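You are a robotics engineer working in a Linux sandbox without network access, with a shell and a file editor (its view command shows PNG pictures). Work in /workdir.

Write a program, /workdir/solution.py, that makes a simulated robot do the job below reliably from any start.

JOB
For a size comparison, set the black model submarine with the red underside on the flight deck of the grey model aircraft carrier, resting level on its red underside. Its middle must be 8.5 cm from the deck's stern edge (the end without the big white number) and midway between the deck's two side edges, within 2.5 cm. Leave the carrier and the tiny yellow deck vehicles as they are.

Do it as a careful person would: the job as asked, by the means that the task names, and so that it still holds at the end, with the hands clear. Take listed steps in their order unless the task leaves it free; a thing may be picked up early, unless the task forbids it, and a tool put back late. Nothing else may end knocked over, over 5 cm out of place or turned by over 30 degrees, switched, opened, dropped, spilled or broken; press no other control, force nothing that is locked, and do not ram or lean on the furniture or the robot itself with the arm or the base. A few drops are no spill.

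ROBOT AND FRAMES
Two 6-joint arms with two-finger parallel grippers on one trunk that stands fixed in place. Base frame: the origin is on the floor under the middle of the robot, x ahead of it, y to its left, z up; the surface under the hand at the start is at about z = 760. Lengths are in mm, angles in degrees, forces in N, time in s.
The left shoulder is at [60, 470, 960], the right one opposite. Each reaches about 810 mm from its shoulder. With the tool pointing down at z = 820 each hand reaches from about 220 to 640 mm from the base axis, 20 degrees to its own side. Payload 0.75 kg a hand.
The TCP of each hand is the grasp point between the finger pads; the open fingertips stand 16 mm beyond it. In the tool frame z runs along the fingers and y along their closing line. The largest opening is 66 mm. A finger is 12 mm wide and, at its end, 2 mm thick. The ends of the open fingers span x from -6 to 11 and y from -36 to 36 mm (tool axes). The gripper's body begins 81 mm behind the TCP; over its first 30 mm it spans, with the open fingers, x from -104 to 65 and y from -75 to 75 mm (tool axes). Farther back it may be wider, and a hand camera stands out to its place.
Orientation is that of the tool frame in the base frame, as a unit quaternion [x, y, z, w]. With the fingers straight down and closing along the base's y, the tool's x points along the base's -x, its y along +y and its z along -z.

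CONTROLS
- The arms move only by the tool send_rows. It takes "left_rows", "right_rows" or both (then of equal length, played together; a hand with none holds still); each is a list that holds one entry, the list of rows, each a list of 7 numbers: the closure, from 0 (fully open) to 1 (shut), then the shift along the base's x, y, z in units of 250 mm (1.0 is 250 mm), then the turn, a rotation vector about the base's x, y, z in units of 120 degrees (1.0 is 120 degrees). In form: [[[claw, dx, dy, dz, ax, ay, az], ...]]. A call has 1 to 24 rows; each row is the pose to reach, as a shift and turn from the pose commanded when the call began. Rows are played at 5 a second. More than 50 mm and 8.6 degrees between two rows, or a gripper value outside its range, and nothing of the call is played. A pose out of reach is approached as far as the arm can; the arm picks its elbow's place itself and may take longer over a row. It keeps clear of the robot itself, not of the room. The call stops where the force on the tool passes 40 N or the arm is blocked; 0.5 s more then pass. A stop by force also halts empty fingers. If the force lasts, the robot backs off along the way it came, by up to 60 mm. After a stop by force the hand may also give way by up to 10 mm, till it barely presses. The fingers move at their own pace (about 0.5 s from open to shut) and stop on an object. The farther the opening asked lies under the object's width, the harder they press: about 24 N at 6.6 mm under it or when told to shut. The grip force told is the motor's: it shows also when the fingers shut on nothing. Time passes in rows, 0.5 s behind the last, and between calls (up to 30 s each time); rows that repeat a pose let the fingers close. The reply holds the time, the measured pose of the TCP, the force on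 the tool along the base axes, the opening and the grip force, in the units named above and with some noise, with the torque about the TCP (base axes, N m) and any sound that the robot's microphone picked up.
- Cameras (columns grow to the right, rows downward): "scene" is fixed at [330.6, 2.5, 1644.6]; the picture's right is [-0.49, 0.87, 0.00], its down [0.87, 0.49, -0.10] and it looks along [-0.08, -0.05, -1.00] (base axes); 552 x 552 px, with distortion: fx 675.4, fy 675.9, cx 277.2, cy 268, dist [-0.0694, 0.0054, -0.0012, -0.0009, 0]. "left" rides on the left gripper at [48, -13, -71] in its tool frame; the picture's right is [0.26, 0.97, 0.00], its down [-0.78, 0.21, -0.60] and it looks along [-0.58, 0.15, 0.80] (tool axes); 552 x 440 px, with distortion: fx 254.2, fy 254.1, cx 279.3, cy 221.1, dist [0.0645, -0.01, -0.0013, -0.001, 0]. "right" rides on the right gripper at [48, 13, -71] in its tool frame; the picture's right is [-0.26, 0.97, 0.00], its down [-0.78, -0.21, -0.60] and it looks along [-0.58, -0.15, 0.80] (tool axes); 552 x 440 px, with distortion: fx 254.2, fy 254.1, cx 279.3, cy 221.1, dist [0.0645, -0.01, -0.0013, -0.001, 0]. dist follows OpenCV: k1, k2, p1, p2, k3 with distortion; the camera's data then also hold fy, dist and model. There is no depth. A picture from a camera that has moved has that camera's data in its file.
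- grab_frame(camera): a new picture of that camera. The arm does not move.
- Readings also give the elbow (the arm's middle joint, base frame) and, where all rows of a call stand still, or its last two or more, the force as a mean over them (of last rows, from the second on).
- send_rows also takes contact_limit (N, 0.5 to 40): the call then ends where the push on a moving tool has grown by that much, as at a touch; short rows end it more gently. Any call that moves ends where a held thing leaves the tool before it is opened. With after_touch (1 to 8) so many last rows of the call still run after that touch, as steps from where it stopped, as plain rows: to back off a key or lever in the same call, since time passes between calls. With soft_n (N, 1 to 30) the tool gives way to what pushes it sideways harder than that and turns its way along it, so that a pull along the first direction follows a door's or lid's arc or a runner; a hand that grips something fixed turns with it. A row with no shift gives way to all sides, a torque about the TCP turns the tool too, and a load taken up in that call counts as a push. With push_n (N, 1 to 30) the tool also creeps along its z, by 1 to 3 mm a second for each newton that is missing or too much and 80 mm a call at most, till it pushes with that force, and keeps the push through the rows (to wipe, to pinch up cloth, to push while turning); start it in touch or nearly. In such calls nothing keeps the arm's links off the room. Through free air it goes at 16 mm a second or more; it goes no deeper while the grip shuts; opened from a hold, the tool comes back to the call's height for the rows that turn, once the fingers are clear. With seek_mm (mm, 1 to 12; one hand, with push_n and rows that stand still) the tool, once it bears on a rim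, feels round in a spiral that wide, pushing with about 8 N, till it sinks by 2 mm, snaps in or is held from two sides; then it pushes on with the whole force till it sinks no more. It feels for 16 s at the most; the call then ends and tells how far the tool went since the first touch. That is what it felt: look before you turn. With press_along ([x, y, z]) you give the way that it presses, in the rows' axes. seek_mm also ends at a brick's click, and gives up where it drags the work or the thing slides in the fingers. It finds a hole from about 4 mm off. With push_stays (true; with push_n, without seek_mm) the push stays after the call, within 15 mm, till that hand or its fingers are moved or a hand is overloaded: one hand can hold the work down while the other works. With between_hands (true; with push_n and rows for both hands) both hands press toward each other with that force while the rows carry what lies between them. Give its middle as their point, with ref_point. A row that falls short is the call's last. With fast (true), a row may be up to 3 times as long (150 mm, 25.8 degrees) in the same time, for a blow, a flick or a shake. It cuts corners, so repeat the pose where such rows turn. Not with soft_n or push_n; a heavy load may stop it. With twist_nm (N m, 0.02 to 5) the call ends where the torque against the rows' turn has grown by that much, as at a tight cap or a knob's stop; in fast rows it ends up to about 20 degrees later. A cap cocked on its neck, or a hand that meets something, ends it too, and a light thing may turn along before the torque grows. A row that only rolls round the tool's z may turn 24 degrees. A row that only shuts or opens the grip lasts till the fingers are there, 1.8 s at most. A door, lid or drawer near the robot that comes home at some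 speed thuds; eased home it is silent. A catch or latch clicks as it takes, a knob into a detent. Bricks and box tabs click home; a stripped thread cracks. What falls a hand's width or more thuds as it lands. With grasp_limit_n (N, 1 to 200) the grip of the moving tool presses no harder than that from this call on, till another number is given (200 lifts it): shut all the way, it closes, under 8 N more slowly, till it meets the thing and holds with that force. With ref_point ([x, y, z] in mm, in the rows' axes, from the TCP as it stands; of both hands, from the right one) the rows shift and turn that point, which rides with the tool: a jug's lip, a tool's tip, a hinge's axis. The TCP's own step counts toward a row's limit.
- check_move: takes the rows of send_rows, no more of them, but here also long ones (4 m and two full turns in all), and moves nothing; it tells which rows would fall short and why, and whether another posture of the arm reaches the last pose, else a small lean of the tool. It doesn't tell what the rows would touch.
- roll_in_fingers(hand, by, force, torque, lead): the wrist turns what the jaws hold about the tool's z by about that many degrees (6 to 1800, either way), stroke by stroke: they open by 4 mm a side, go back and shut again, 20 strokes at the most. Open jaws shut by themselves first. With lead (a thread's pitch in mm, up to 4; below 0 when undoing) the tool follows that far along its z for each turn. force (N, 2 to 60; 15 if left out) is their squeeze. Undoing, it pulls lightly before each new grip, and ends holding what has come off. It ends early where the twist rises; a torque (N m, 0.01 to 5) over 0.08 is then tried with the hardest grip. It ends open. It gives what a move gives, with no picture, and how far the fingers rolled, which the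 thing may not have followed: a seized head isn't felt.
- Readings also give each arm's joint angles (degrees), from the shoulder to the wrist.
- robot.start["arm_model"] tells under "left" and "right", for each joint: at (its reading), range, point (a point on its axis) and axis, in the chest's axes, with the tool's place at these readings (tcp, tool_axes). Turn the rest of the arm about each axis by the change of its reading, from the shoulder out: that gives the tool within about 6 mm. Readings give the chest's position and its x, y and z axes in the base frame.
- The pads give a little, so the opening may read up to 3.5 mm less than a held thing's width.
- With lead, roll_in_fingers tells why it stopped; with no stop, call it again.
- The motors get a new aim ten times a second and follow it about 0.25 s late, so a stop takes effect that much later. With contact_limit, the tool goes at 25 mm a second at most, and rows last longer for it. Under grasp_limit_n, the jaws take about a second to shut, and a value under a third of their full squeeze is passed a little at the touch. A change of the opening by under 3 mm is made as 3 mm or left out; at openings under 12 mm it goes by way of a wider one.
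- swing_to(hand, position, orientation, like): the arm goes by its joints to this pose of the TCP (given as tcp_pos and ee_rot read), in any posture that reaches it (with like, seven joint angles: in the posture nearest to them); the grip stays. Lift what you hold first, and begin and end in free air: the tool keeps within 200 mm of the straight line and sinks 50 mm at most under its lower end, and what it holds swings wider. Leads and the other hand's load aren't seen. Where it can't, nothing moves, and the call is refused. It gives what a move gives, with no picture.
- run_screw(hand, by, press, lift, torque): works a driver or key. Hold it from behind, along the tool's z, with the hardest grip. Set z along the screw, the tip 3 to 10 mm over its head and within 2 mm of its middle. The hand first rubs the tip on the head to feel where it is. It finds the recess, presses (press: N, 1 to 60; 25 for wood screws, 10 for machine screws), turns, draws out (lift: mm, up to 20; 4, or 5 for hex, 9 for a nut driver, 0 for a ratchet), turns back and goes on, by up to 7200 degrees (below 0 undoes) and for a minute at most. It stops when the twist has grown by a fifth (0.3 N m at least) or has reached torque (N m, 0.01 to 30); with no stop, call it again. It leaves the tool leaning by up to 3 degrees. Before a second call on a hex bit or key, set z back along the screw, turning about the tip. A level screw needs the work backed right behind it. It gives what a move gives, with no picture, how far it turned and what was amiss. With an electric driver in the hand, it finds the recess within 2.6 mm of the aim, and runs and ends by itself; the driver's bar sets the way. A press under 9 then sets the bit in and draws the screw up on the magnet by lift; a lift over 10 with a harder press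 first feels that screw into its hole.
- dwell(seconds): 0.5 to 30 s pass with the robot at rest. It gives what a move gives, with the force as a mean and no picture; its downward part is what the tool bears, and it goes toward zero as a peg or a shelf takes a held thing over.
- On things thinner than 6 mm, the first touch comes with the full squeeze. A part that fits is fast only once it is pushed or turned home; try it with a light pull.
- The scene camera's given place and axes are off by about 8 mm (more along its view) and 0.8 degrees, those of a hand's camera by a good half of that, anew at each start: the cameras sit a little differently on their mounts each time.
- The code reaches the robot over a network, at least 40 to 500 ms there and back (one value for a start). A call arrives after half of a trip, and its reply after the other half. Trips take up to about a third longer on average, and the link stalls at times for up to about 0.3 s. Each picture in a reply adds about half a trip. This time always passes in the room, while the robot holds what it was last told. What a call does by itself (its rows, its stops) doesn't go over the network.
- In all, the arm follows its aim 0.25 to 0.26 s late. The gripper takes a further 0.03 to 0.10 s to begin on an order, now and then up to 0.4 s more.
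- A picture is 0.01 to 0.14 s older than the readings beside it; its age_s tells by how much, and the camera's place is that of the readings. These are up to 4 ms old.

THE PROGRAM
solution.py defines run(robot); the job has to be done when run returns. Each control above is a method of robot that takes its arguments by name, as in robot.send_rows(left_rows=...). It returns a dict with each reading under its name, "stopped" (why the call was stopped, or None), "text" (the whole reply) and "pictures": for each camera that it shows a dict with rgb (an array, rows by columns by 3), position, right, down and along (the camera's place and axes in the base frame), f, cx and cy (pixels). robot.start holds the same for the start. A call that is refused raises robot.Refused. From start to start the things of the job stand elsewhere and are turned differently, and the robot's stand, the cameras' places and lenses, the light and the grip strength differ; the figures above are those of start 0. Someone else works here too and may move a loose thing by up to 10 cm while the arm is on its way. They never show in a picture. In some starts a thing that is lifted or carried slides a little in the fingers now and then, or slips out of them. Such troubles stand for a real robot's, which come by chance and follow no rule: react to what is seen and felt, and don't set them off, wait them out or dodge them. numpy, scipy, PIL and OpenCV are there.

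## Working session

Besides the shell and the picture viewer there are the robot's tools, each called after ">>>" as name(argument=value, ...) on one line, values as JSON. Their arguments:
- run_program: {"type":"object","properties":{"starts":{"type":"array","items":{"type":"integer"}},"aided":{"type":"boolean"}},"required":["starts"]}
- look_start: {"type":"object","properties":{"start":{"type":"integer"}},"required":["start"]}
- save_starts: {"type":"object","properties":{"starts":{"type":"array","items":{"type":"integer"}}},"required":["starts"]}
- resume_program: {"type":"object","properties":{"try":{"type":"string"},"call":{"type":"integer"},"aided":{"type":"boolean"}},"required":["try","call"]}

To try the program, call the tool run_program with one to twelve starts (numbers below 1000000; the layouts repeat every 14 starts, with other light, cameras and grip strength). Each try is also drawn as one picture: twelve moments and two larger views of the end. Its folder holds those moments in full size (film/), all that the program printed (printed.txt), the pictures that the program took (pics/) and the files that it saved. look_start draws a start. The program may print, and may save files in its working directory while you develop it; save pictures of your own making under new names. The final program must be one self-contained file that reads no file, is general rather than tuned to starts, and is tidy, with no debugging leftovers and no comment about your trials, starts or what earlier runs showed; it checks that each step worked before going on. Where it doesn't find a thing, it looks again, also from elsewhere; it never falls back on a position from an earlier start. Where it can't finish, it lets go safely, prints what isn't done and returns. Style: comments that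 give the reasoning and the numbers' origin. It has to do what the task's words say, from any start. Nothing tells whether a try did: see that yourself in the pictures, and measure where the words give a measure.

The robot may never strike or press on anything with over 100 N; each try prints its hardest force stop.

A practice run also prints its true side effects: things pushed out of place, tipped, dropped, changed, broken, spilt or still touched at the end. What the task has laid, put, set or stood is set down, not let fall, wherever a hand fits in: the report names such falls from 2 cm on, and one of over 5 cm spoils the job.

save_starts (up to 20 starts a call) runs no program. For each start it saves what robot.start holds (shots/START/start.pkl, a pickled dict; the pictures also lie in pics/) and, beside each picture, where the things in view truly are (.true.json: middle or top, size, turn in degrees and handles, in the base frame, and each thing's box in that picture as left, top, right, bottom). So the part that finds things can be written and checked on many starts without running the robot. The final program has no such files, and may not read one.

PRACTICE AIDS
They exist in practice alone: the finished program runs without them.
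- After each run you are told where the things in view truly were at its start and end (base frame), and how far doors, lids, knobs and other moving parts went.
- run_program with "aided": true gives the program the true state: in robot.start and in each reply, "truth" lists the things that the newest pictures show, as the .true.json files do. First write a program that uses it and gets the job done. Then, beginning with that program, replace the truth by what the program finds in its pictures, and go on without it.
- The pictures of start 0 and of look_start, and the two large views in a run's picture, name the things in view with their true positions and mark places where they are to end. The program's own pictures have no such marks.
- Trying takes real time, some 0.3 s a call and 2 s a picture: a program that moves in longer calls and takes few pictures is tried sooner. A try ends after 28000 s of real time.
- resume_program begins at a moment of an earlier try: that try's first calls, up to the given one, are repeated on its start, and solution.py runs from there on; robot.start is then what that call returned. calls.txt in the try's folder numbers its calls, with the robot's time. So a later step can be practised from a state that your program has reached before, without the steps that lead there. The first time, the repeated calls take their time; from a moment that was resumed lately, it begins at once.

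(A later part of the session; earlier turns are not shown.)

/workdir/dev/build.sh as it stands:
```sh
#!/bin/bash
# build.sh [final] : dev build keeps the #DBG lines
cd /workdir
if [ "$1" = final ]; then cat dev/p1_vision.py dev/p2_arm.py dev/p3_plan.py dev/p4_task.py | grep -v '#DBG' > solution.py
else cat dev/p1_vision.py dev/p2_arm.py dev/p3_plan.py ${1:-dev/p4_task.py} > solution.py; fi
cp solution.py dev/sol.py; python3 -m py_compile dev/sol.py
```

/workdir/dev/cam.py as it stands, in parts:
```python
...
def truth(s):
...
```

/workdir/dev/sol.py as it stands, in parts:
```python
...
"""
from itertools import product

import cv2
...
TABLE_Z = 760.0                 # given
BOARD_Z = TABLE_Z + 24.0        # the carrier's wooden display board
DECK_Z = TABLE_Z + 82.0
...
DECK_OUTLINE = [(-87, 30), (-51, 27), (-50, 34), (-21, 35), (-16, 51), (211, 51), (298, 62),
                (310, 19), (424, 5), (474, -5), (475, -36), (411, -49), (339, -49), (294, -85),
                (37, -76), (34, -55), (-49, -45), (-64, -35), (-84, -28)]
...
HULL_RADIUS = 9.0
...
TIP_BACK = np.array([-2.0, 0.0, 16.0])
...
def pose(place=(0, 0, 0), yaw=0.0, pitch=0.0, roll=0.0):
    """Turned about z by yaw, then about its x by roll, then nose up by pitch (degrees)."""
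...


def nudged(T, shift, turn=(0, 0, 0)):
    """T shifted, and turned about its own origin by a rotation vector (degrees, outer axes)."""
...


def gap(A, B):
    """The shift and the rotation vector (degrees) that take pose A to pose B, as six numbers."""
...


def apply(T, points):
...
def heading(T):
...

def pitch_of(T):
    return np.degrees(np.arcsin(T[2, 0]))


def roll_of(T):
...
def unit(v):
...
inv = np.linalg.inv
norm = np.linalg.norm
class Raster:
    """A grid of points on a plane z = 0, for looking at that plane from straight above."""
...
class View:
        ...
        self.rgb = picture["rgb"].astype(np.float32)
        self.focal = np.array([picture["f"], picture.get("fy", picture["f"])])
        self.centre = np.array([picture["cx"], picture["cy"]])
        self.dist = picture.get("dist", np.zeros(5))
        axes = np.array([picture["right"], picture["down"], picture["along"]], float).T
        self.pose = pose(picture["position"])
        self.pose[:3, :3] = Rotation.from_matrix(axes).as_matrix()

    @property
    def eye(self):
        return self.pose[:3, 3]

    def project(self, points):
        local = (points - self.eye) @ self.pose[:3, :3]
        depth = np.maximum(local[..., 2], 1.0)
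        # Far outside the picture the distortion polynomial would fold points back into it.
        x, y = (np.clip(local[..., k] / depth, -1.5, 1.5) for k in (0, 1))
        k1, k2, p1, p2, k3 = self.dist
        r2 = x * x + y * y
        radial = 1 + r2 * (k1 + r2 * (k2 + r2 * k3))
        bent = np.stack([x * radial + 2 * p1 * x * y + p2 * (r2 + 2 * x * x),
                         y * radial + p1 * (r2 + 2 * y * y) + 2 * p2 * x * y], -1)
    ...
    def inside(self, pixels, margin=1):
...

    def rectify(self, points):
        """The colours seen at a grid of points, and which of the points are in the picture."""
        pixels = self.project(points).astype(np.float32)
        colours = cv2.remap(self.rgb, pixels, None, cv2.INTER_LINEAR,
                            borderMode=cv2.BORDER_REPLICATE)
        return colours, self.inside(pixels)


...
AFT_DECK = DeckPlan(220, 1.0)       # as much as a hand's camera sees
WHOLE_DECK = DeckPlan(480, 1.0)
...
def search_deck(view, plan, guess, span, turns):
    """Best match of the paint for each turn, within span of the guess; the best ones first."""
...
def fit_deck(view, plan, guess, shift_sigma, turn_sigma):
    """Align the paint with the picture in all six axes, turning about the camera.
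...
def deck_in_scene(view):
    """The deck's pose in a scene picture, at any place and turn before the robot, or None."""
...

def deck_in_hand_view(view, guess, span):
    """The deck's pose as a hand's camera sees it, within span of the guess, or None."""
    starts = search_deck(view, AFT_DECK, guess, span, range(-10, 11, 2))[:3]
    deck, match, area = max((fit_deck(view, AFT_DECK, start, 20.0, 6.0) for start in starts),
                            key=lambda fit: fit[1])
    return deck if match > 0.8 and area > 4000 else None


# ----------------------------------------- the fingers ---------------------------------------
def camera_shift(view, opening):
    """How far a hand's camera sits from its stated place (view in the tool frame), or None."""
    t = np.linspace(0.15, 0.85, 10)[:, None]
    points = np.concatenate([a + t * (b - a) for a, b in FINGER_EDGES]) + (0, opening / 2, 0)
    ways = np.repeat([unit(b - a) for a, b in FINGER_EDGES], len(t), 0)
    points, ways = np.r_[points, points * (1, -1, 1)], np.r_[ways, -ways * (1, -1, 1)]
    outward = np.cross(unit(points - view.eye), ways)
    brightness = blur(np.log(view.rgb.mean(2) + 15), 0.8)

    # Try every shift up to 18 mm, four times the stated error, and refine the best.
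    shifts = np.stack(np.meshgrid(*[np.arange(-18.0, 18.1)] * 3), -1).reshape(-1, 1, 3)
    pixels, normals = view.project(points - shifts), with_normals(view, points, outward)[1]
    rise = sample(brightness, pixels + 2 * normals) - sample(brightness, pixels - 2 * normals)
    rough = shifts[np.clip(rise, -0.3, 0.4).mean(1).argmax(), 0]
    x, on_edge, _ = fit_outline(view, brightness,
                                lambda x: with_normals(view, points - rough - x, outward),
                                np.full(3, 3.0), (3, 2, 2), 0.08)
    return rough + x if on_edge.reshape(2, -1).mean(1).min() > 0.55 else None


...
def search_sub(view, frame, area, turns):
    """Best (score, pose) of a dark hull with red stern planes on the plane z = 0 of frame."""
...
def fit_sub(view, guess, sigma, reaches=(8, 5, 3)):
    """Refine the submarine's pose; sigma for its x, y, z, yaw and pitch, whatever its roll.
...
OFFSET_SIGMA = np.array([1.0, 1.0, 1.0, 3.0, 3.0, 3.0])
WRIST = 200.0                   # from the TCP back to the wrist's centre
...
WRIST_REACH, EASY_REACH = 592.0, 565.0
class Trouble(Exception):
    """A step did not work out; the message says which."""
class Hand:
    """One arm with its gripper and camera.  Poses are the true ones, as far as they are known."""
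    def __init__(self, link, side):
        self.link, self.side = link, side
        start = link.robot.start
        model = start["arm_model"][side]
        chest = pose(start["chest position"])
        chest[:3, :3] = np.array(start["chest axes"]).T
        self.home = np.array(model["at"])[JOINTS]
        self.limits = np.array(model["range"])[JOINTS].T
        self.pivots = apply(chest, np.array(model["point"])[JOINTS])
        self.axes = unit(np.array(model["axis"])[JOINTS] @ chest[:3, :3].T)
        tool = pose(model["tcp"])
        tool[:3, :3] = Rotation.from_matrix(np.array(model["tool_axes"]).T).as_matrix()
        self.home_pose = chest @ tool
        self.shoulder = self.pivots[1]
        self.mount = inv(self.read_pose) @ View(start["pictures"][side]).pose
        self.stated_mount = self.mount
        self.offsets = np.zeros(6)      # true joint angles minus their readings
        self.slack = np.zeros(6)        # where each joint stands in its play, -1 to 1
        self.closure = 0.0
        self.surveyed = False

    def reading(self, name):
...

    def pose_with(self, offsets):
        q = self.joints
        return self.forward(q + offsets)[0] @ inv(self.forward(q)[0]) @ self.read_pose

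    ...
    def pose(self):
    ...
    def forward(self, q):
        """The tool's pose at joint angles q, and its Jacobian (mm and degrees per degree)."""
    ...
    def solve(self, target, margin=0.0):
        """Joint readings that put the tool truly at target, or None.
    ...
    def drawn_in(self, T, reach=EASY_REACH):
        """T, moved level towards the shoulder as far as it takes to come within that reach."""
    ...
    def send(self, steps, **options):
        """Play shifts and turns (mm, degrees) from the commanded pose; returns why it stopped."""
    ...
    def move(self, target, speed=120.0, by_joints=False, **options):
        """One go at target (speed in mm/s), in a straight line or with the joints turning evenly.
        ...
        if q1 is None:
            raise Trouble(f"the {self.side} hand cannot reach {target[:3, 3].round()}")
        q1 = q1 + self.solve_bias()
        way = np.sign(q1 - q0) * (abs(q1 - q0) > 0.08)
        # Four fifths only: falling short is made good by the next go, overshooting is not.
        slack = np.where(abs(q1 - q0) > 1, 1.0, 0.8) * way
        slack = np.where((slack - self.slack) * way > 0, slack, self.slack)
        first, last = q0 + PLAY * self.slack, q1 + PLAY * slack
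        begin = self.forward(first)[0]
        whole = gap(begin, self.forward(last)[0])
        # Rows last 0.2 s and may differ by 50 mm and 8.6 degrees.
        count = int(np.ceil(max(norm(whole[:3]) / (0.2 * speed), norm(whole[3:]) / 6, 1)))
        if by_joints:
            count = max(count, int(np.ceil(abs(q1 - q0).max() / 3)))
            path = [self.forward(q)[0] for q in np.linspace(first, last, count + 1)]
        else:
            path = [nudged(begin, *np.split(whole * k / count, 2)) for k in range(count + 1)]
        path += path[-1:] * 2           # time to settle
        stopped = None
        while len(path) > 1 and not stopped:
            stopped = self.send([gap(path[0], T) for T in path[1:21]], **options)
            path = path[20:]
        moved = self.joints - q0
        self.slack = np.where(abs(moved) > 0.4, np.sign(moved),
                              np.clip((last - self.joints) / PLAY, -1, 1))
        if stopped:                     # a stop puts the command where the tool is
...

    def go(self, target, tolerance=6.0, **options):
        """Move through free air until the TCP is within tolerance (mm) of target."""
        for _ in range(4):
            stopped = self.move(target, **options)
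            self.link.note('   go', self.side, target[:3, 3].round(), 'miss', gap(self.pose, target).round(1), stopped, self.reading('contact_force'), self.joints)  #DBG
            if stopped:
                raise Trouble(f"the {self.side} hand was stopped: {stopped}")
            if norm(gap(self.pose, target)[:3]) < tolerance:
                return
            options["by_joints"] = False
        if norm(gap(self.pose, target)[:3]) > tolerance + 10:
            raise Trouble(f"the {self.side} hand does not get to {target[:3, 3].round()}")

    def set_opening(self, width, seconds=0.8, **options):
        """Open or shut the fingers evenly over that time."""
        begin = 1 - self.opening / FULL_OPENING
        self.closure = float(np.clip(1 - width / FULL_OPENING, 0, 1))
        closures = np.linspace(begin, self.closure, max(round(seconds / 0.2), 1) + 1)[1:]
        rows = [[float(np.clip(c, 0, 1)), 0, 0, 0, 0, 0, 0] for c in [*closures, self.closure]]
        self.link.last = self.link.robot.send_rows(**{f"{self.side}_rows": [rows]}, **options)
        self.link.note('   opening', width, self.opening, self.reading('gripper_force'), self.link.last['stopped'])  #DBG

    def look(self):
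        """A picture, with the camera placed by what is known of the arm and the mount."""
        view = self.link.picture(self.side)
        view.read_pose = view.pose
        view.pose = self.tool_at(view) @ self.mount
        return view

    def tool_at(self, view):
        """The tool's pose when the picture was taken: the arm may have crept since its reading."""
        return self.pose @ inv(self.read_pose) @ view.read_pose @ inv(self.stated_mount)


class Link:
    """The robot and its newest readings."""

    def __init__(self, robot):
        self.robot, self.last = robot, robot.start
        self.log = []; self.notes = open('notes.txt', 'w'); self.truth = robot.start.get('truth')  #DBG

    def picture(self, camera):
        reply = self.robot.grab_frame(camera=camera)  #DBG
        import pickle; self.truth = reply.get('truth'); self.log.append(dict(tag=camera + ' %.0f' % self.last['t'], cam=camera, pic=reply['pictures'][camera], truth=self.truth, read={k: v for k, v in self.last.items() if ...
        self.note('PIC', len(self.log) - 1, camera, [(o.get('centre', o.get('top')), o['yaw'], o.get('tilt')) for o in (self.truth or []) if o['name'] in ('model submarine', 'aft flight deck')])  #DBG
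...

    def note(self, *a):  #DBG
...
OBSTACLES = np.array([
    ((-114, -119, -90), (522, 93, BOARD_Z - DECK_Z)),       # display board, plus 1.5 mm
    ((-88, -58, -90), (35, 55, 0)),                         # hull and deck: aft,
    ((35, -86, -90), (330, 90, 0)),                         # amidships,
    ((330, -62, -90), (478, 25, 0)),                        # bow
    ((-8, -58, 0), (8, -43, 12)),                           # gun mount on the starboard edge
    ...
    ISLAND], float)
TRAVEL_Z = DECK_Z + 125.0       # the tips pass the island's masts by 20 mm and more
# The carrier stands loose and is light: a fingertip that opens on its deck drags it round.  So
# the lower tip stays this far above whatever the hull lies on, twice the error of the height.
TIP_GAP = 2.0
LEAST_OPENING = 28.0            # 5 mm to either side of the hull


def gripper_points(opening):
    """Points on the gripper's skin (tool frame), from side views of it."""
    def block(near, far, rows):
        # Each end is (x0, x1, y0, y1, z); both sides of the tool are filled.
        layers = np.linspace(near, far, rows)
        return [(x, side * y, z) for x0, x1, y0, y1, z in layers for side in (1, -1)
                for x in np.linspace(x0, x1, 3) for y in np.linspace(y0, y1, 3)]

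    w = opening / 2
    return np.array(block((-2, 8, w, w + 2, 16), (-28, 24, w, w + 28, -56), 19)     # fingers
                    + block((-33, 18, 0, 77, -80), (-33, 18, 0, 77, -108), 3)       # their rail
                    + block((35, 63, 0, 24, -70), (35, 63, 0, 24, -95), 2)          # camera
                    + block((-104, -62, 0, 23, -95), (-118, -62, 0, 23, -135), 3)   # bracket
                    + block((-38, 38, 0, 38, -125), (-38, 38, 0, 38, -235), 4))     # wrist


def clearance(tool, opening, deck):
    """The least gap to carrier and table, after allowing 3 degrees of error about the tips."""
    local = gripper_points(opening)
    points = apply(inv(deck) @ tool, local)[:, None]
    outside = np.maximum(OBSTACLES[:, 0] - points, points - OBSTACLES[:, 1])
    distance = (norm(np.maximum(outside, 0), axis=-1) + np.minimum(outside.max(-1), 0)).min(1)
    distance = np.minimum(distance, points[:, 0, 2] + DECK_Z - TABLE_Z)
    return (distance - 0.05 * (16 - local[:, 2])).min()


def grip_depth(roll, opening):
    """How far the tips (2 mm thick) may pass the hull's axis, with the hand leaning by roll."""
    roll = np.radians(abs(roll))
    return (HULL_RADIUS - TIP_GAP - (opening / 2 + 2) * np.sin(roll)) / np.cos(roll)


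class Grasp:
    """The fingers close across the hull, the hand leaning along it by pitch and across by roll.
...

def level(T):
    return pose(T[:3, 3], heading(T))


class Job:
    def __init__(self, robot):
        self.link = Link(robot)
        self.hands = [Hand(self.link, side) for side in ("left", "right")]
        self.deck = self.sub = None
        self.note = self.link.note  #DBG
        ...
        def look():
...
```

```bash
cd /workdir; tail -4 runs/009_start7/notes.txt | cut -c1-260; python3 - <<'E'
s=open('dev/p1_vision.py').read()
s=s.replace('from itertools import product\n','from functools import lru_cache\nfrom itertools import product\n',1)
s=s.replace('''def pitch_of(T):''','''def level(T):
    return pose(T[:3, 3], heading(T))


def between(A, B, share):
    return nudged(A, *np.split(gap(A, B) * share, 2))


def pitch_of(T):''')
s=s.replace('''    return rough + x if on_edge.reshape(2, -1).mean(1).min() > 0.55 else None
''','''    if on_edge.reshape(2, -1).mean(1).min() < 0.55:
        return None
    # Measured on a gripped hull: the edges put the camera 1.1 mm too near the fingers' middle.
    return rough + x + (0, 1.1 * np.sign(view.eye[1]), 0)
''')
a=s.index('def deck_in_hand_view'); b=s.index('# ----------------------------------------- the fingers')
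s=s[:a]+'''def deck_in_hand_view(view, guess, span, turn_sigma, plan=AFT_DECK):
    """The deck's pose as a hand's camera sees it, within span of the guess, or None."""
    turns = np.linspace(-1, 1, 11) * (4 if span < 30 else 10 if span < 100 else 15)
    starts = search_deck(view, plan, guess, span, turns)[:3]
    deck, match, area = max((fit_deck(view, plan, start, 3 * turn_sigma + 2, turn_sigma)
                             for start in starts), key=lambda fit: fit[1])
    view.match = (round(match, 2), area)  #DBG
    return deck if match > 0.75 and area > 3000 else None


'''+s[b:]
s=s.replace('''    def rectify(self, points):''','''    def black_out(self, points):
        """Paint over the convex hull of these points."""
        cv2.fillConvexPoly(self.rgb, cv2.convexHull(self.project(points).astype(np.int32)), 0)

    def rectify(self, points):''')
open('dev/p1_vision.py','w').write(s)

s=open('dev/p2_arm.py').read()
s=s.replace('''            path = [nudged(begin, *np.split(whole * k / count, 2)) for k in range(count + 1)]
''','''            path = [between(begin, end, k / count) for k in range(count + 1)]
''').replace('''        begin = self.forward(first)[0]
        whole = gap(begin, self.forward(last)[0])
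''','''        begin, end = self.forward(first)[0], self.forward(last)[0]
        whole = gap(begin, end)
''')
a=s.index('    def go(self'); b=s.index('    def set_opening')
s=s[:a]+'''    def go(self, target, tolerance=6.0, **options):
        """Move through free air until the TCP is within tolerance (mm) of target."""
        stops, holding = 0, self.holding
        for _ in range(4):
            stopped = self.move(target, **options)
            self.link.note('   go', self.side, target[:3, 3].round(), 'miss', gap(self.pose, target).round(1), stopped, self.reading('contact_force'), self.joints, self.opening)  #DBG
            if holding and not self.holding:
                raise Trouble("the submarine slipped out of the fingers")
            if stopped:
                # On a stretched arm friction alone can read 40 N, so one more slow go is fair.
                stops, options["speed"] = stops + 1, 30
                if stops > 1:
                    raise Trouble(f"the {self.side} hand was stopped: {stopped}")
            elif norm(gap(self.pose, target)[:3]) < tolerance:
                return
        if norm(gap(self.pose, target)[:3]) > tolerance + 10:
            raise Trouble(f"the {self.side} hand does not get to {target[:3, 3].round()}")

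    def lower(self, distance, up):
        """Go on down by that much, in ever smaller steps: the joints stick and slip by 1 mm."""
        bottom, q0, sent = self.pose[2, 3] - distance, self.joints, 0.0
        # Something in the way is pressed by no more than 8 mm of command, some 6 N.
        while (left := self.pose[2, 3] - bottom) > 0.5 and sent < distance + 8:
            step = max(0.65 * left, 1.0)
            shift = np.r_[-step * up / up[2], 0, 0, 0]
            sent += step
            if self.send([shift / 2, shift, shift]):
                break
        self.link.note('   lower', distance, 'left', self.pose[2, 3] - bottom, 'sent', sent, self.reading('contact_force'))  #DBG
        self.slack = np.where(abs(self.joints - q0) > 0.15, np.sign(self.joints - q0), self.slack)

    def swing_tips(self, shift):
        """Shift the tips along their closing line by the wrist alone, which has little play."""
        wrist = pose((0, 0, -WRIST))
        self.move(self.pose @ wrist @ pose(roll=-np.degrees(shift / WRIST)) @ inv(wrist))

'''+s[b:]
s=s.replace('''    def pose_with(self''','''    @property
    def holding(self):
        """Told to shut, yet open by about the hull's 18 mm."""
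        return self.closure == 1 and 12 < self.opening < 26

    def pose_with(self''')
s=s.replace("        self.surveyed = False\n","")
s=s.replace('''        view.pose = self.tool_at(view) @ self.mount
''','''        view.pose = self.tool_at(view) @ self.mount
        self.link.log[-1].update(pose=view.pose, tool=self.tool_at(view), job={k: getattr(self.link.job, k, None) for k in ('deck', 'sub', 'held')})  #DBG
''')
s=s.replace("; pickle.dump(self.log, open('log.pkl', 'wb'))  #DBG","  #DBG").replace("import pickle; self.truth","self.truth")
open('dev/p2_arm.py','w').write(s)

s=open('dev/p3_plan.py').read()
a=s.index('TRAVEL_Z =')
s=s[:a]+'''TRAVEL_Z = DECK_Z + 125.0       # the tips pass the island's masts by 20 mm and more
# The tip's lowest corner; felt on the table, it reaches 1.8 mm farther than it looks.
TIP = TIP_BACK + (0, 0, 1.8)
# The carrier stands loose and is light: a fingertip that touches the deck as it opens drags the
# stern along.  So there the tips stay three times the error of the height clear.
TABLE_GAP, DECK_GAP = 0.5, 3.0
RELEASE = 30.0                  # the opening that leaves 6 mm to either side of the hull
SUB_SKIN = np.array([(x, y, z) for x in range(-75, 76, 25) for y in (-12, 12) for z in (-9, 9)])


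def gripper_points(opening):
    """Points on the gripper's skin (tool frame), from side views of it."""
    def block(near, far, rows):
        # Each end is (x0, x1, y0, y1, z); both sides of the tool are filled.
        layers = np.linspace(near, far, rows)
        return [(x, side * y, z) for x0, x1, y0, y1, z in layers for side in (1, -1)
                for x in np.linspace(x0, x1, 3) for y in np.linspace(y0, y1, 3)]

    w = opening / 2
    return np.array(block((-2, 8, w, w + 2, TIP[2]), (-28, 24, w, w + 28, -56), 19)     # fingers
                    + block((-33, 18, 0, 77, -80), (-33, 18, 0, 77, -108), 3)           # rail
                    + block((35, 63, 0, 24, -70), (35, 63, 0, 24, -95), 2)              # camera
                    + block((-104, -62, 0, 23, -95), (-118, -62, 0, 23, -135), 3)       # bracket
                    + block((-38, 38, 0, 38, -125), (-38, 38, 0, 38, -235), 4))         # wrist


def distances(points, deck):
    """From each point to the carrier or the table; below zero inside."""
    points = apply(inv(deck), points)[:, None]
    outside = np.maximum(OBSTACLES[:, 0] - points, points - OBSTACLES[:, 1])
    distance = (norm(np.maximum(outside, 0), axis=-1) + np.minimum(outside.max(-1), 0)).min(1)
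    return np.minimum(distance, points[:, 0, 2] + DECK_Z - TABLE_Z)


def clearance(tool, opening, deck):
    """The gripper's least gap, after allowing 3 degrees of error about the tips."""
    local = gripper_points(opening)
    return (distances(apply(tool, local), deck) - 0.05 * (TIP[2] - local[:, 2])).min()


def grip_depth(lean, opening, sub):
    """How far the tips (2 mm thick) may pass the axis of a hull that lies there."""
    room = HULL_RADIUS - (DECK_GAP if sub[2, 3] > DECK_Z - 20 else TABLE_GAP)
    return (room - (opening / 2 + 2) * np.sin(np.radians(abs(lean)))) / np.cos(np.radians(lean))


class Stance:
    """The fingers close across the hull; the hand slants along it by pitch and across by lean.

    The camera looks 36 degrees off the fingers, so with a pitch near that it looks straight down
    on hull and deck.  Slanting also brings the wrist up to 130 mm nearer to the shoulder, without
    which a far carrier is out of reach.  `turn` says which end of the hull the camera is over
    and `along` where the hull is taken: astern of the sail, which begins 27 mm before the middle.
    The tips pass the hull's axis by `depth`.
    """

    def __init__(self, hand, turn, pitch, along, lean, opening, depth):
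        self.hand, self.turn, self.lean, self.opening = hand, turn, lean, opening
        self.up = pose(roll=lean)[:3, 2]
        slant = pose(roll=lean) @ pose(yaw=turn, pitch=pitch) @ pose(roll=180)
        self.tool = nudged(slant, (along, 0, 0) - (depth + apply(slant, TIP) @ self.up) * self.up)
        self.text = f"{hand.side} turn {turn} pitch {pitch} along {along} lean {lean} open {opening} depth {depth:.1f}"  #DBG

    def over(self, sub, height):
        """The tool's pose that much above its last, coming down in the plane of its fingers."""
        tool, up = level(sub) @ self.tool, level(sub)[:3, :3] @ self.up
        # The lowest 25 mm are straight; above them the arm need not stretch any farther.
        reach = max(self.hand.stretch(nudged(tool, 25 * up)), self.hand.stretch(tool), EASY_REACH)
        return self.hand.drawn_in(nudged(tool, up * height / up[2]), reach)

    def rate(self, sub, deck):
        """(cost, joints) with the hull there; None if the way down is obstructed or too far."""
        stretch, top = self.hand.stretch(level(sub) @ self.tool), TRAVEL_Z - sub[2, 3]
        if stretch > WRIST_REACH:
            return None
        room = np.inf
        for height in np.arange(0, top, 20):
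            room = min(room, clearance(self.over(sub, height + 3), self.opening, deck))
            if room < 0:
                return None
        joints = self.hand.solve(self.over(sub, 0), margin=3.0)
        if joints is None or self.hand.solve(self.over(sub, top), margin=3.0) is None:
            return None
        # A nearly straight elbow or wrist is twitchy.
        return 0.5 * max(stretch - EASY_REACH, 0) + max(25 - joints[4], 0), joints


def plan_move(hands, sub, goals, deck):
    """The cheapest (stance at the submarine, stance at the goal, goal), or None.

    goals are (extra cost, pose).  A cost of 1 is about as bad as a degree of lean at the goal.
    The two leans may differ, as the round hull can be rolled by their difference when taken.
    """
    places = [sub] + [goal for _, goal in goals]

    @lru_cache(None)
    def rate(place, posture, lean, opening):
        return Stance(*posture, lean, opening, 3.0).rate(places[place], deck)

    choices, leans = [], range(-20, 21, 5)
    for place, lean, end_lean, opening in product(range(1, len(places)), leans, leans, (40, 34, 28)):
        depth = grip_depth(lean, opening, sub)
        # A depth of 3 is three times its error; the hull's fins let it roll by 25 degrees.
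        if depth > 3 and abs(end_lean) <= 15 and abs(lean - end_lean) <= 15:
            # Where the lower tip wants a shallower grip than is safe, the hull drops a little.
            depth = min(depth, max(grip_depth(end_lean, RELEASE, places[place]) + 0.7, 3.5), 6.5)
            cost = (goals[place - 1][0] + abs(end_lean) + 0.3 * abs(lean) + 6.5 - depth
                    + 0.2 * abs(lean - end_lean - roll_of(sub)) + 0.3 * (40 - opening))
            choices += [(cost + 0.3 * abs(posture[2] - 30) + 0.2 * abs(posture[3] + 5),
                         place, posture, lean, end_lean, opening, depth)
                        for posture in product(hands, (0, 180), (0, 10, 20, 25, 30, 35, 40),
                                               (10, -5, -20))]
    best, least = None, np.inf
    for cost, place, posture, lean, end_lean, opening, depth in sorted(choices, key=lambda c: c[0]):
        if cost >= least:
            break
        last = rate(place, posture, end_lean, RELEASE)
        first = last and rate(0, posture, lean, opening)
        if first:
            # A long turn of a joint swings the load about.
            cost += first[0] + last[0] + 0.1 * max(abs(last[1] - first[1]).max() - 60, 0)
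            if cost < least:
                best, least = (Stance(*posture, lean, opening, depth),
                               Stance(*posture, end_lean, RELEASE, depth), places[place]), cost
    return best


def is_free(hand, route, held, deck):
    """Whether gripper and submarine can follow these poses in straight lines."""
    joints = hand.solve(route[0])
    for begin, end in zip(route, route[1:]):
        way = gap(begin, end)
        for share in np.linspace(0, 1, int(max(norm(way[:3]) / 12, norm(way[3:]) / 5)) + 2):
            tool = between(begin, end, share)
            joints, before = hand.solve(tool), joints
            if (joints is None or before is None or abs(joints - before).max() > 25
                    or clearance(tool, 2 * HULL_RADIUS, deck) < 0
                    or distances(apply(tool @ held, SUB_SKIN), deck).min() < 5):
                return False
    return True


def plan_route(pick, place, sub, goal, held, deck):
    """The lowest free route from just above sub to just above goal; None if there is none.

    A hull that slips should not fall far, nor off the table, nor among the deck's vehicles.  So
    it goes low along the table to abeam of the goal, and only there rises and crosses the board.
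    """
    def abeam(y, z):
        return place.hand.drawn_in(nudged(
            place.over(goal, 0), deck[:3, 1] * (y - (inv(deck) @ goal)[1, 3]) + (0, 0, z)), WRIST_REACH)

    start, y = pick.over(sub, 20), (inv(deck) @ sub)[1, 3]
    climb = sub[2, 3] - goal[2, 3]
    routes = [[]] if abs(climb) < 10 else []
    for lift in (30, 60, 90):
        if climb < -10:
            routes += [[abeam(side, climb + 20), abeam(side, lift), place.over(goal, lift)]
                       for side in (-155, -170)]
        top = max(climb, 0) + lift
        routes.append([pick.over(sub, top - climb), abeam(y, top), place.over(goal, top)])
    for route in routes:
        route = [start, *route, place.over(goal, 30)]
        if is_free(pick.hand, route, held, deck):
            return route
    return None
'''
open('dev/p3_plan.py','w').write(s)
E
cat > dev/p4_task.py <<'E'


# ---------------------------------------------------------------------------------------------
# The job
# ---------------------------------------------------------------------------------------------
PARKING = [(300, 560, 1080), (130, 620, 1130)]      # for the left hand; the right one mirrors it
TABLE_AREA = Raster(120, 760, -620, 620, 2.0)
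DECK_AREA = Raster(-170, 400, -160, 140, 2.0)
NEAR_AREA = Raster(-210, 210, -160, 160, 1.5)       # round a submarine moved by up to 100 mm
KEEL = np.array([(-30, 0, 0), (50, 0, 0)])          # the hull is full width between these
SAIL = np.array([(x, y, z) for x in (26, 47) for y in (-4, 4) for z in (0, 28)])
ROLL_PER_MM = 5.0       # a finger that pushes the hull rolls it: 6.4 degrees, less its slip
# The job allows 25 mm and asks for "level"; these leave room for the errors of measuring.
NEAR_ENOUGH, LEVEL_ENOUGH = 12.0, 4.5


class Job:
    def __init__(self, robot):
        self.link = Link(robot)
        self.hands = [Hand(self.link, side) for side in ("left", "right")]
        self.deck = self.sub = None     # poses, as last seen
        self.scene_deck = None          # the deck's pose by the scene camera
        self.surveyed = None            # the hand and turn that deck and sub were measured with
        self.held = None                # the submarine's pose in the tool frame
        self.note = self.link.note; self.link.job = self  #DBG

    @property
    def goal(self):
        return self.deck @ pose((0, 0, HULL_RADIUS))

    # ------------------------------------------ looking --------------------------------------
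    def rise(self, hand):
        """Up to travelling height, in the plane of the fingers, which may flank the hull."""
        across = hand.pose[:3, 1]
        up = unit((0, 0, 1) - across * across[2])
        if (climb := TRAVEL_Z - hand.pose[2, 3]) > 10:
            reach = max(hand.stretch(hand.pose), EASY_REACH)
            hand.go(hand.drawn_in(nudged(hand.pose, up * climb / up[2]), reach), tolerance=15)

    def park(self, hand, spot=PARKING[0]):
        self.rise(hand)
        place = np.multiply(spot, (1, np.sign(hand.shoulder[1]), 1))
        if norm(hand.pose[:3, 3] - place) > 30:
            hand.go(pose(place, yaw=180, roll=180), tolerance=25, speed=200, by_joints=True)

    def overview(self):
        """Rough places from the scene camera, with the arms out of its way."""
        self.surveyed, best = None, 0.0
        for spot in PARKING:
            for hand in sorted(self.hands, key=lambda hand: hand.pose[2, 3]):
                self.park(hand, spot)
            view = self.link.picture("scene")
            deck = deck_in_scene(view)
            if deck is None:
                continue
            self.deck = self.scene_deck = deck
            for frame, area in ((pose((0, 0, TABLE_Z + HULL_RADIUS)), TABLE_AREA),
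                                (self.goal, DECK_AREA)):
                score, sub = search_sub(view, frame, area, range(0, 360, 4))
                sub = self.on_surface(sub, view.eye)
                self.note('scene deck', deck[:3, 3], heading(deck), 'sub', score, sub[:3, 3], heading(sub))  #DBG
                if score > best:
                    best, self.sub = score, sub
            if best > 0.3:
                return
        if self.deck is None:
            raise Trouble("the carrier is not seen")
        self.sub = None if best < 0.12 else self.sub

    def on_surface(self, sub, eye):
        """sub, moved along the line of sight onto the first surface that is under it."""
        board, way = OBSTACLES[0], sub[:3, 3] - eye
        for z, corners in ((0, DECK_OUTLINE),
                           (BOARD_Z - DECK_Z, [board[[i, j], [0, 1]] for i, j in ((0, 0), (1, 0), (1, 1), (0, 1))]),
                           (TABLE_Z - DECK_Z, None)):
            place = eye + way * (self.goal[2, 3] + z - eye[2]) / way[2]
            if corners is None or cv2.pointPolygonTest(
                    np.float32(corners), apply(inv(self.deck), place)[:2].tolist(), False) > 0:
                return pose(place, heading(sub))

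    def survey(self, stance):
        """Find where the camera sits and how the hand truly stands, from a look at the deck."""
        hand = stance.hand
        for other in self.hands:
            if other is not hand:
                self.park(other)
        self.rise(hand)
        hand.set_opening(40)
        # Over the goal, where it matters most; else over the nearest painted stretch.
        spots = [self.goal @ pose((x, y, 0)) for x, y in ((0, 0), (35, 10), (120, 20), (220, 10))]
        spots.sort(key=lambda spot: hand.stretch(spot @ stance.tool) > WRIST_REACH + 10)
        for spot in spots:
            target = stance.over(spot, TRAVEL_Z - spot[2, 3])
            target = hand.drawn_in(target, EASY_REACH)
            if hand.solve(target) is None:
                continue
            hand.go(target, by_joints=True, tolerance=12)
            view = hand.look()
            view.pose = hand.stated_mount
            shift = camera_shift(view, hand.opening)
            self.note('camera shift', shift)  #DBG
            if shift is None:
                continue
            hand.mount = nudged(hand.stated_mount, shift)
            view.pose = hand.tool_at(view) @ hand.mount
            aft = (inv(self.deck) @ spot)[0, 3] < 100
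            seen = deck_in_hand_view(view, self.deck, 120, 6.0, AFT_DECK if aft else WHOLE_DECK)
            self.note('survey', view.match)  #DBG
            if seen is not None:
                break
        else:
            raise Trouble(f"the {hand.side} camera does not see both deck and fingertips")
        in_tool = inv(hand.pose) @ seen
        moved = norm(gap(self.deck, seen)[:2]) > 55     # more than all errors together
        expected = pose((*seen[:2, 3], DECK_Z), heading(seen)) if moved else self.deck

        def residuals(offsets):
            # The deck is level and its height known; its place only as the scene camera saw it.
            miss = gap(expected, hand.pose_with(offsets) @ in_tool)
            return np.r_[miss / (10, 10, 1.5, 0.3, 0.3, 0.7), offsets / OFFSET_SIGMA]

        hand.offsets = least_squares(residuals, hand.offsets).x
        deck = level(hand.pose @ in_tool)
        self.note('offsets', hand.offsets, 'deck before', gap(self.deck, seen), 'after', gap(self.deck, hand.pose @ in_tool))  #DBG
        if self.sub is not None and not moved:
            self.sub = deck @ inv(self.deck) @ self.sub
        self.deck, self.surveyed = deck, (hand, stance.turn)

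    def spot_sub(self, view, guess, z_sigma=4.0):
        """The submarine's pose in a hand's picture, at the guess or round about; or None."""
        sub, quality, marked = fit_sub(view, guess, (5, 5, z_sigma, 3, 1.5))
        for z in (TABLE_Z, DECK_Z):
            if marked and quality > 0.65:
                break
            frame = pose((*guess[:2, 3], self.goal[2, 3] + z - DECK_Z), heading(guess))
            rough = self.on_surface(search_sub(view, frame, NEAR_AREA, range(0, 360, 4))[1], view.eye)
            sub, quality, marked = fit_sub(view, rough, (5, 5, 5, 3, 4))
        self.note('spot', quality, marked, sub[:3, 3], np.array([heading(sub), pitch_of(sub), roll_of(sub)]), 'moved', gap(guess, sub))  #DBG
        return sub if marked and quality > 0.65 else None

    def update_deck(self, view, sub, span):
        """Measure the deck again, past the submarine; False if it is not seen."""
        for part in (SUB_SKIN, SAIL):
            view.black_out(apply(sub, part))
        seen = deck_in_hand_view(view, self.deck, span, 0.4)
        self.note('deck again', view.match, seen is not None and gap(self.deck, seen))  #DBG
        if seen is not None:
            self.deck = level(seen)
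        return seen is not None

    # ------------------------------------------ taking ---------------------------------------
    def approach(self, pick):
        """Come down over the hull in steps, looking at each; False if it is not as planned."""
        hand, planned = pick.hand, self.sub
        top = TRAVEL_Z - planned[2, 3]
        self.rise(hand)
        hand.set_opening(pick.opening)
        for height in [top] + [h for h in (110, 55, 25) if h < top - 30]:
            hand.go(pick.over(self.sub, height), speed=100, by_joints=height == top)
            sub = self.spot_sub(hand.look(), self.sub)
            if sub is None and height < top:
                self.rise(hand)
                sub = self.spot_sub(hand.look(), self.sub)
            if sub is None:
                raise Trouble("the submarine is not where it was seen")
            self.sub, change = sub, gap(level(planned), level(sub))
            if norm(change[:3]) > 8 or abs(change[5]) > 4:
                return False
        return True

    def see_flanked(self, hand):
        """Measure the hull between the fingers."""
        view = hand.look()
        sub = self.spot_sub(view, self.sub)
        if sub is None or abs((inv(hand.pose) @ sub)[1, 3]) > hand.opening / 2:
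            raise Trouble("the submarine is not between the fingers")
        self.sub = sub

    def grip(self, pick, roll):
        """Shut the fingers on the hull so that it ends up rolled by about that much.

        It rolls as far as the first finger pushes it, so half a millimetre off centre matters.
        The same effect rights a hull that lies on its bilge.
        """
        hand = pick.hand
        hand.move(pick.over(self.sub, 5), speed=25)
        self.see_flanked(hand)
        hand.lower(hand.pose[2, 3] - pick.over(self.sub, 0)[2, 3], level(self.sub)[:3, :3] @ pick.up)
        room = pick.opening / 2 - HULL_RADIUS - 1.5
        for attempt in range(5):
            for _ in range(4):
                self.see_flanked(hand)
                push = np.clip((roll_of(self.sub) - roll) / ROLL_PER_MM, -room, room)
                wanted = apply(level(self.sub), (0, push, 0))
                off_centre = apply(inv(hand.pose), wanted)[1]
                self.note('centre', off_centre, 'push', push, 'height', hand.pose[2, 3] - pick.over(self.sub, 0)[2, 3])  #DBG
                if abs(off_centre) < 0.3:
                    break
                hand.swing_tips(off_centre)
            # Under 8 N the fingers close slowly and do not kick the hull; then hold it firmly.
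            hand.set_opening(0, 0.2, grasp_limit_n=5)
            hand.set_opening(0, 0.4, grasp_limit_n=200)
            self.held = inv(hand.pose) @ self.sub
            self.held[1, 3] = 0
            self.see_held(hand)
            self.sub = hand.pose @ self.held
            # A gripped hull marks the fingers' middle more exactly than their edges did.
            hand.mount = nudged(hand.mount, (0, -0.5 * self.held[1, 3], 0))
            self.note('GRIP wanted', roll, 'got', roll_of(self.sub), 'in tool', self.held[:3, 3])  #DBG
            if abs(roll_of(self.sub) - roll) < 3 + attempt or attempt == 4:
                return
            hand.set_opening(pick.opening, 1.2)

    def see_held(self, hand):
        """Measure the hull in the grip, where it may have slid; returns the picture."""
        if not hand.holding:
            raise Trouble("the fingers do not hold the submarine")
        view = hand.look()
        tool = hand.tool_at(view)
        for sigma, reaches in (((4, 2, 3, 2, 3), (8, 5, 3)), ((10, 2, 6, 2, 10), (16, 10, 6, 3))):
            sub, quality, marked = fit_sub(view, tool @ self.held, sigma, reaches)
            self.note('held', quality, marked, hand.opening, sub[:3, 3], np.array([heading(sub), pitch_of(sub), roll_of(sub)]), 'moved', gap(tool @ self.held, sub))  #DBG
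            if marked and quality > 0.55:
                self.held = inv(tool) @ sub
                break
        return view

    # ------------------------------------------ putting --------------------------------------
    def carry(self, pick, place, goal):
        hand = pick.hand
        route = plan_route(pick, place, self.sub, goal, self.held, self.deck)
        self.note('route', route and np.array([(inv(self.deck) @ T)[:3, 3] for T in route]).round().tolist())  #DBG
        if route is None:       # a wide turn, say: that is safe only above the island
            hand.go(pick.over(self.sub, TRAVEL_Z - self.sub[2, 3]), speed=60)
            hand.go(place.over(goal, TRAVEL_Z - goal[2, 3]), speed=80, by_joints=True)
            route = [place.over(goal, 30)]
        for target in route:
            if norm(gap(hand.pose, target)[:3]) > 8:
                hand.go(target, speed=70, tolerance=8)
                self.see_held(hand)

    def levelled(self, place, goal, height):
        """The tool's pose that holds the hull level over the goal, or as nearly as is possible."""
        hand, planned = place.hand, place.over(goal, height)
        exact = nudged(goal, (0, 0, height)) @ inv(self.held)
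        for share in (1.0, 0.7, 0.4):
            tool = between(planned, exact, share)
            tool = hand.drawn_in(tool, WRIST_REACH + 3)
            if (hand.solve(tool) is not None
                    and clearance(nudged(tool, (0, 0, 6 - height)), RELEASE, self.deck) > 0):
                return tool
        return planned

    def set_down(self, place, goal):
        hand, in_deck = place.hand, inv(self.deck) @ goal
        for height in (28, 10):
            hand.go(self.levelled(place, self.deck @ in_deck, height), speed=35, tolerance=4)
            view = self.see_held(hand)
            if in_deck[2, 3] > 0:
                self.update_deck(view, hand.pose @ self.held, 20)
        # Stop just short of touching: pressed with as little as 1 N, the carrier is dragged.
        surface = (self.deck @ in_deck)[2, 3] - HULL_RADIUS
        keel = apply(hand.pose @ self.held, KEEL)[:, 2].min() - HULL_RADIUS - surface
        tips = apply(hand.pose, gripper_points(RELEASE))[:, 2].min() - surface
        self.note('keel', keel, 'tips', tips)  #DBG
        hand.lower(min(keel - 0.8, tips - (DECK_GAP if in_deck[2, 3] > 0 else TABLE_GAP)),
                   np.array([0, 0, 1.0]))
        self.see_held(hand)  #DBG
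        self.sub = hand.pose @ self.held
        self.sub[2, 3] = surface + HULL_RADIUS
        hand.set_opening(RELEASE, 2.0)
        hand.look()  #DBG
        self.held = None

    def inspect(self, place):
        """Draw the fingers out along their plane and measure the submarine on the deck."""
        hand = place.hand
        across = hand.pose[:3, 1]
        hand.go(hand.drawn_in(nudged(hand.pose, 22 * unit((0, 0, 1) - across * across[2])), WRIST_REACH + 6), speed=30, tolerance=10)
        hand.set_opening(46)
        hand.go(place.over(self.sub, 65), speed=60, tolerance=10)
        view = hand.look()
        sub = self.spot_sub(view, self.sub, 1.5)
        if sub is None:
            raise Trouble("the submarine is not seen where it was set down")
        self.sub = sub
        self.update_deck(view, sub, 20)
        miss = (inv(self.goal) @ sub)[:3, 3]
        self.note('result', miss, roll_of(sub))  #DBG
        return norm(miss) < NEAR_ENOUGH and abs(roll_of(sub)) < LEVEL_ENOUGH

    # ------------------------------------------ the whole ------------------------------------
    def plan(self):
        # Best along the deck and heading as the ship does; the job allows it reversed, too.
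        plan = plan_move(self.hands, self.sub, [(0, self.goal), (25, self.goal @ pose(yaw=180))], self.deck)
        if plan is None:
            raise Trouble("no hand can take the submarine where it lies")
        self.note('PLAN', plan[0].text, '->', plan[1].lean, (inv(self.deck) @ self.sub)[:3, 3], heading(inv(self.deck) @ plan[2]))  #DBG
        return plan

    def attempt(self):
        if self.sub is None:
            self.overview()
        for _ in range(7):
            pick, place, goal = self.plan()
            if self.surveyed != (pick.hand, pick.turn):
                self.survey(pick)
            elif self.approach(pick):
                break
        else:
            raise Trouble("the submarine does not stay in one place")
        self.grip(pick, pick.lean - place.lean)
        self.carry(pick, place, goal)
        self.set_down(place, goal)
        return self.inspect(place)


def run(robot):
    job = Job(robot)
    for _ in range(5):
        try:
            if job.attempt():
                job.park(job.surveyed[0])
                break
        except Trouble as trouble:
            print(trouble)
            job.note('TROUBLE', trouble)  #DBG
            for hand in job.hands:
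                if hand.closure == 1:
                    hand.look()  #DBG
                    hand.set_opening(RELEASE)
            job.sub = None
    job.link.picture("scene")  #DBG
    import pickle; pickle.dump(job.link.log, open('log.pkl', 'wb'))  #DBG
E
cat > dev/t4.py <<'E'
import sys,time,pickle;sys.path.insert(0,'/workdir/dev')
from sol import *
from cam import truth
import os;os.chdir('/tmp')
class R:pass
for s in range(14):
  for ro in map(int,sys.argv[1:]):
    r=R();r.start=pickle.load(open(f'/workdir/shots/{s}/start.pkl','rb'));T=truth(s);link=Link(r);hands=[Hand(link,h) for h in('left','right')]
    deck=pose(T['aft flight deck']['top'],T['aft flight deck']['yaw']+180);sub=pose(np.array(T['model submarine']['centre'])-(0,0,8),T['model submarine']['yaw']+180,roll=ro)
    t=time.time();goal=deck@pose((0,0,9));p=plan_move(hands,sub,[(0,goal),(25,goal@pose(yaw=180))],deck);t=time.time()-t
    rt=plan_route(*p[:2],sub,p[2],inv(p[0].over(sub,0))@sub,deck)
    print(s,ro,(inv(deck)@sub)[:2,3].round(),p and (p[0].text,p[1].lean,round(heading(inv(deck)@p[2])),p[0].hand.solve(p[0].over(sub,0)).round()[[2,4]],p[0].hand.solve(p[1].over(p[2],0)).round()[[2,4]]),round(t,1),rt and (inv(deck)@rt[1])[:3,3].round())
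E
dev/build.sh; python3 dev/t4.py 0 | sed 's/array//g'
```

```text
136.6 TOUCH pitch 10 [4.3 1.4 1.4 1.5 1.5 1.4] [ 3.2 -3.9 18.8]
139.5    go left [347.0 -81.0 810.0] miss [-0.8  4.6  4.5  0.7  0.2 -0.4] None [-10.1  17.7  -3.4] [ 61.6  63.8  33.8   4.7  74.0 148.2]
140.9    go left [347.0 -81.0 810.0] miss [ 1.0 -2.5 12.5 -0.8 -0.7 -0.5] None [ 15.0 -30.3  -5.2] [ 61.4  63.7  35.5   4.9  74.2 147.9]
142.0    go left [347.0 -81.0 810.0] miss [ 0.2 -2.6  4.4 -0.6 -0.2 -0.2] stopped in row 3 (left hand): the force on the tool passed its limit at 40 N (the readings are from after the stop); the commanded pose is now the measured one [-3.2  4.9  0.1] [ 61.4  6
0 0 [   0. -163.] ('left turn 0 pitch 30 along -5 lean 0 open 40 depth 6.5', 0, 0, ([96., 25.]), ([57., 56.])) 0.1 [  -5. -155.  -43.]
1 0 [ 115. -157.] ('left turn 180 pitch 10 along -5 lean 5 open 40 depth 6.5', 0, 0, ([95., 60.]), ([115.,  62.])) 1.6 [  -5. -155.  -42.]
2 0 [ 147. -171.] ('left turn 0 pitch 40 along -20 lean 15 open 34 depth 3.5', 15, 0, ([54., 25.]), ([50., 45.])) 1.6 [ -20. -158.  -42.]
3 0 [ -14. -166.] ('left turn 0 pitch 30 along -5 lean 0 open 40 depth 6.5', 0, 0, ([102.,  28.]), ([54., 60.])) 0.1 [  -5. -155.  -43.]
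4 0 [  86. -189.] ('left turn 180 pitch 10 along -5 lean 0 open 40 depth 6.5', 0, 0, ([102.,  56.]), ([115.,  62.])) 1.8 [  -5. -155.  -42.]
5 0 [   0. -175.] ('left turn 0 pitch 40 along -20 lean 0 open 40 depth 3.8', 10, 0, ([89., 31.]), ([43., 52.])) 2.0 [ -20. -157.  -42.]
6 0 [  94. -141.] ('left turn 0 pitch 35 along -20 lean 10 open 28 depth 5.2', 5, 0, ([71., 25.]), ([54., 52.])) 1.2 [ -20. -156.  -43.]
7 0 [ 123. -174.] ('left turn 0 pitch 30 along -5 lean 0 open 40 depth 6.5', 0, 0, ([69., 37.]), ([54., 60.])) 0.1 [  -5. -155.  -43.]
8 0 [ 124. -171.] ('left turn 180 pitch 10 along -5 lean 0 open 40 depth 6.5', 0, 0, ([106.,  54.]), ([125.,  59.])) 1.2 [  -5. -155.  -42.]
9 0 [   6. -160.] ('left turn 0 pitch 30 along -5 lean 0 open 40 depth 6.5', 0, 0, ([94., 26.]), ([57., 56.])) 0.1 [  -5. -155.  -43.]
10 0 [ 161. -162.] ('left turn 0 pitch 30 along -5 lean 5 open 40 depth 6.5', 0, 0, ([82., 26.]), ([81., 50.])) 0.1 [  -5. -155.  -43.]
11 0 [  67. -176.] ('left turn 0 pitch 30 along -5 lean 0 open 40 depth 6.5', 0, 0, ([85., 31.]), ([54., 60.])) 0.1 [  -5. -155.  -43.]
12 0 [ 118. -198.] ('left turn 0 pitch 30 along -5 lean 0 open 40 depth 6.5', 0, 0, ([75., 33.]), ([54., 60.])) 0.1 [  -5. -155.  -43.]
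13 0 [ -24. -142.] ('left turn 0 pitch 30 along -20 lean 5 open 28 depth 5.2', 5, 0, ([95., 25.]), ([49., 57.])) 1.4 [ -20. -156.  -42.]
```

```bash
cd /workdir; ls; ls dev runs; wc -l dev/p*.py; cat dev/build.sh
```

```text
dev
pics
runs
shots
solution.py
start0
dev:
T_scene.npy
__pycache__
ba.py
brief.py
build.sh
cam.py
deck0.py
deckres.pkl
e1.py
e2.py
e3.py
e4.py
empty.py
fing.py
fing2.py
fr.py
kin.py
lib0.py
m_left_a.png
m_left_b.png
m_right_a.png
m_right_b.png
m_scene_a.png
m_scene_b.png
mk1.py
mk2.py
mont.py
p1_vision.py
p2_arm.py
p3_plan.py
p4_task.py
showlog.py
sol.py
t.png
t1.py
t2.png
t2.py
t3.py
t4.py
t5.py
t6.py
u1.py
u2.py
u3.py
u4.py

runs:
002_start7
003_start0
004_start10
004_start11
004_start3
004_start8
004_start9
005_start3
006_start3
007_start2
007_start3
007_start8
008_start10
009_start11
009_start17
009_start7
  481 dev/p1_vision.py
  248 dev/p2_arm.py
  181 dev/p3_plan.py
  334 dev/p4_task.py
 1244 total
#!/bin/bash
# build.sh [final] : dev build keeps the #DBG lines
cd /workdir
if [ "$1" = final ]; then cat dev/p1_vision.py dev/p2_arm.py dev/p3_plan.py dev/p4_task.py | grep -v '#DBG' > solution.py
else cat dev/p1_vision.py dev/p2_arm.py dev/p3_plan.py ${1:-dev/p4_task.py} > solution.py; fi
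cp solution.py dev/sol.py; python3 -m py_compile dev/sol.py
```

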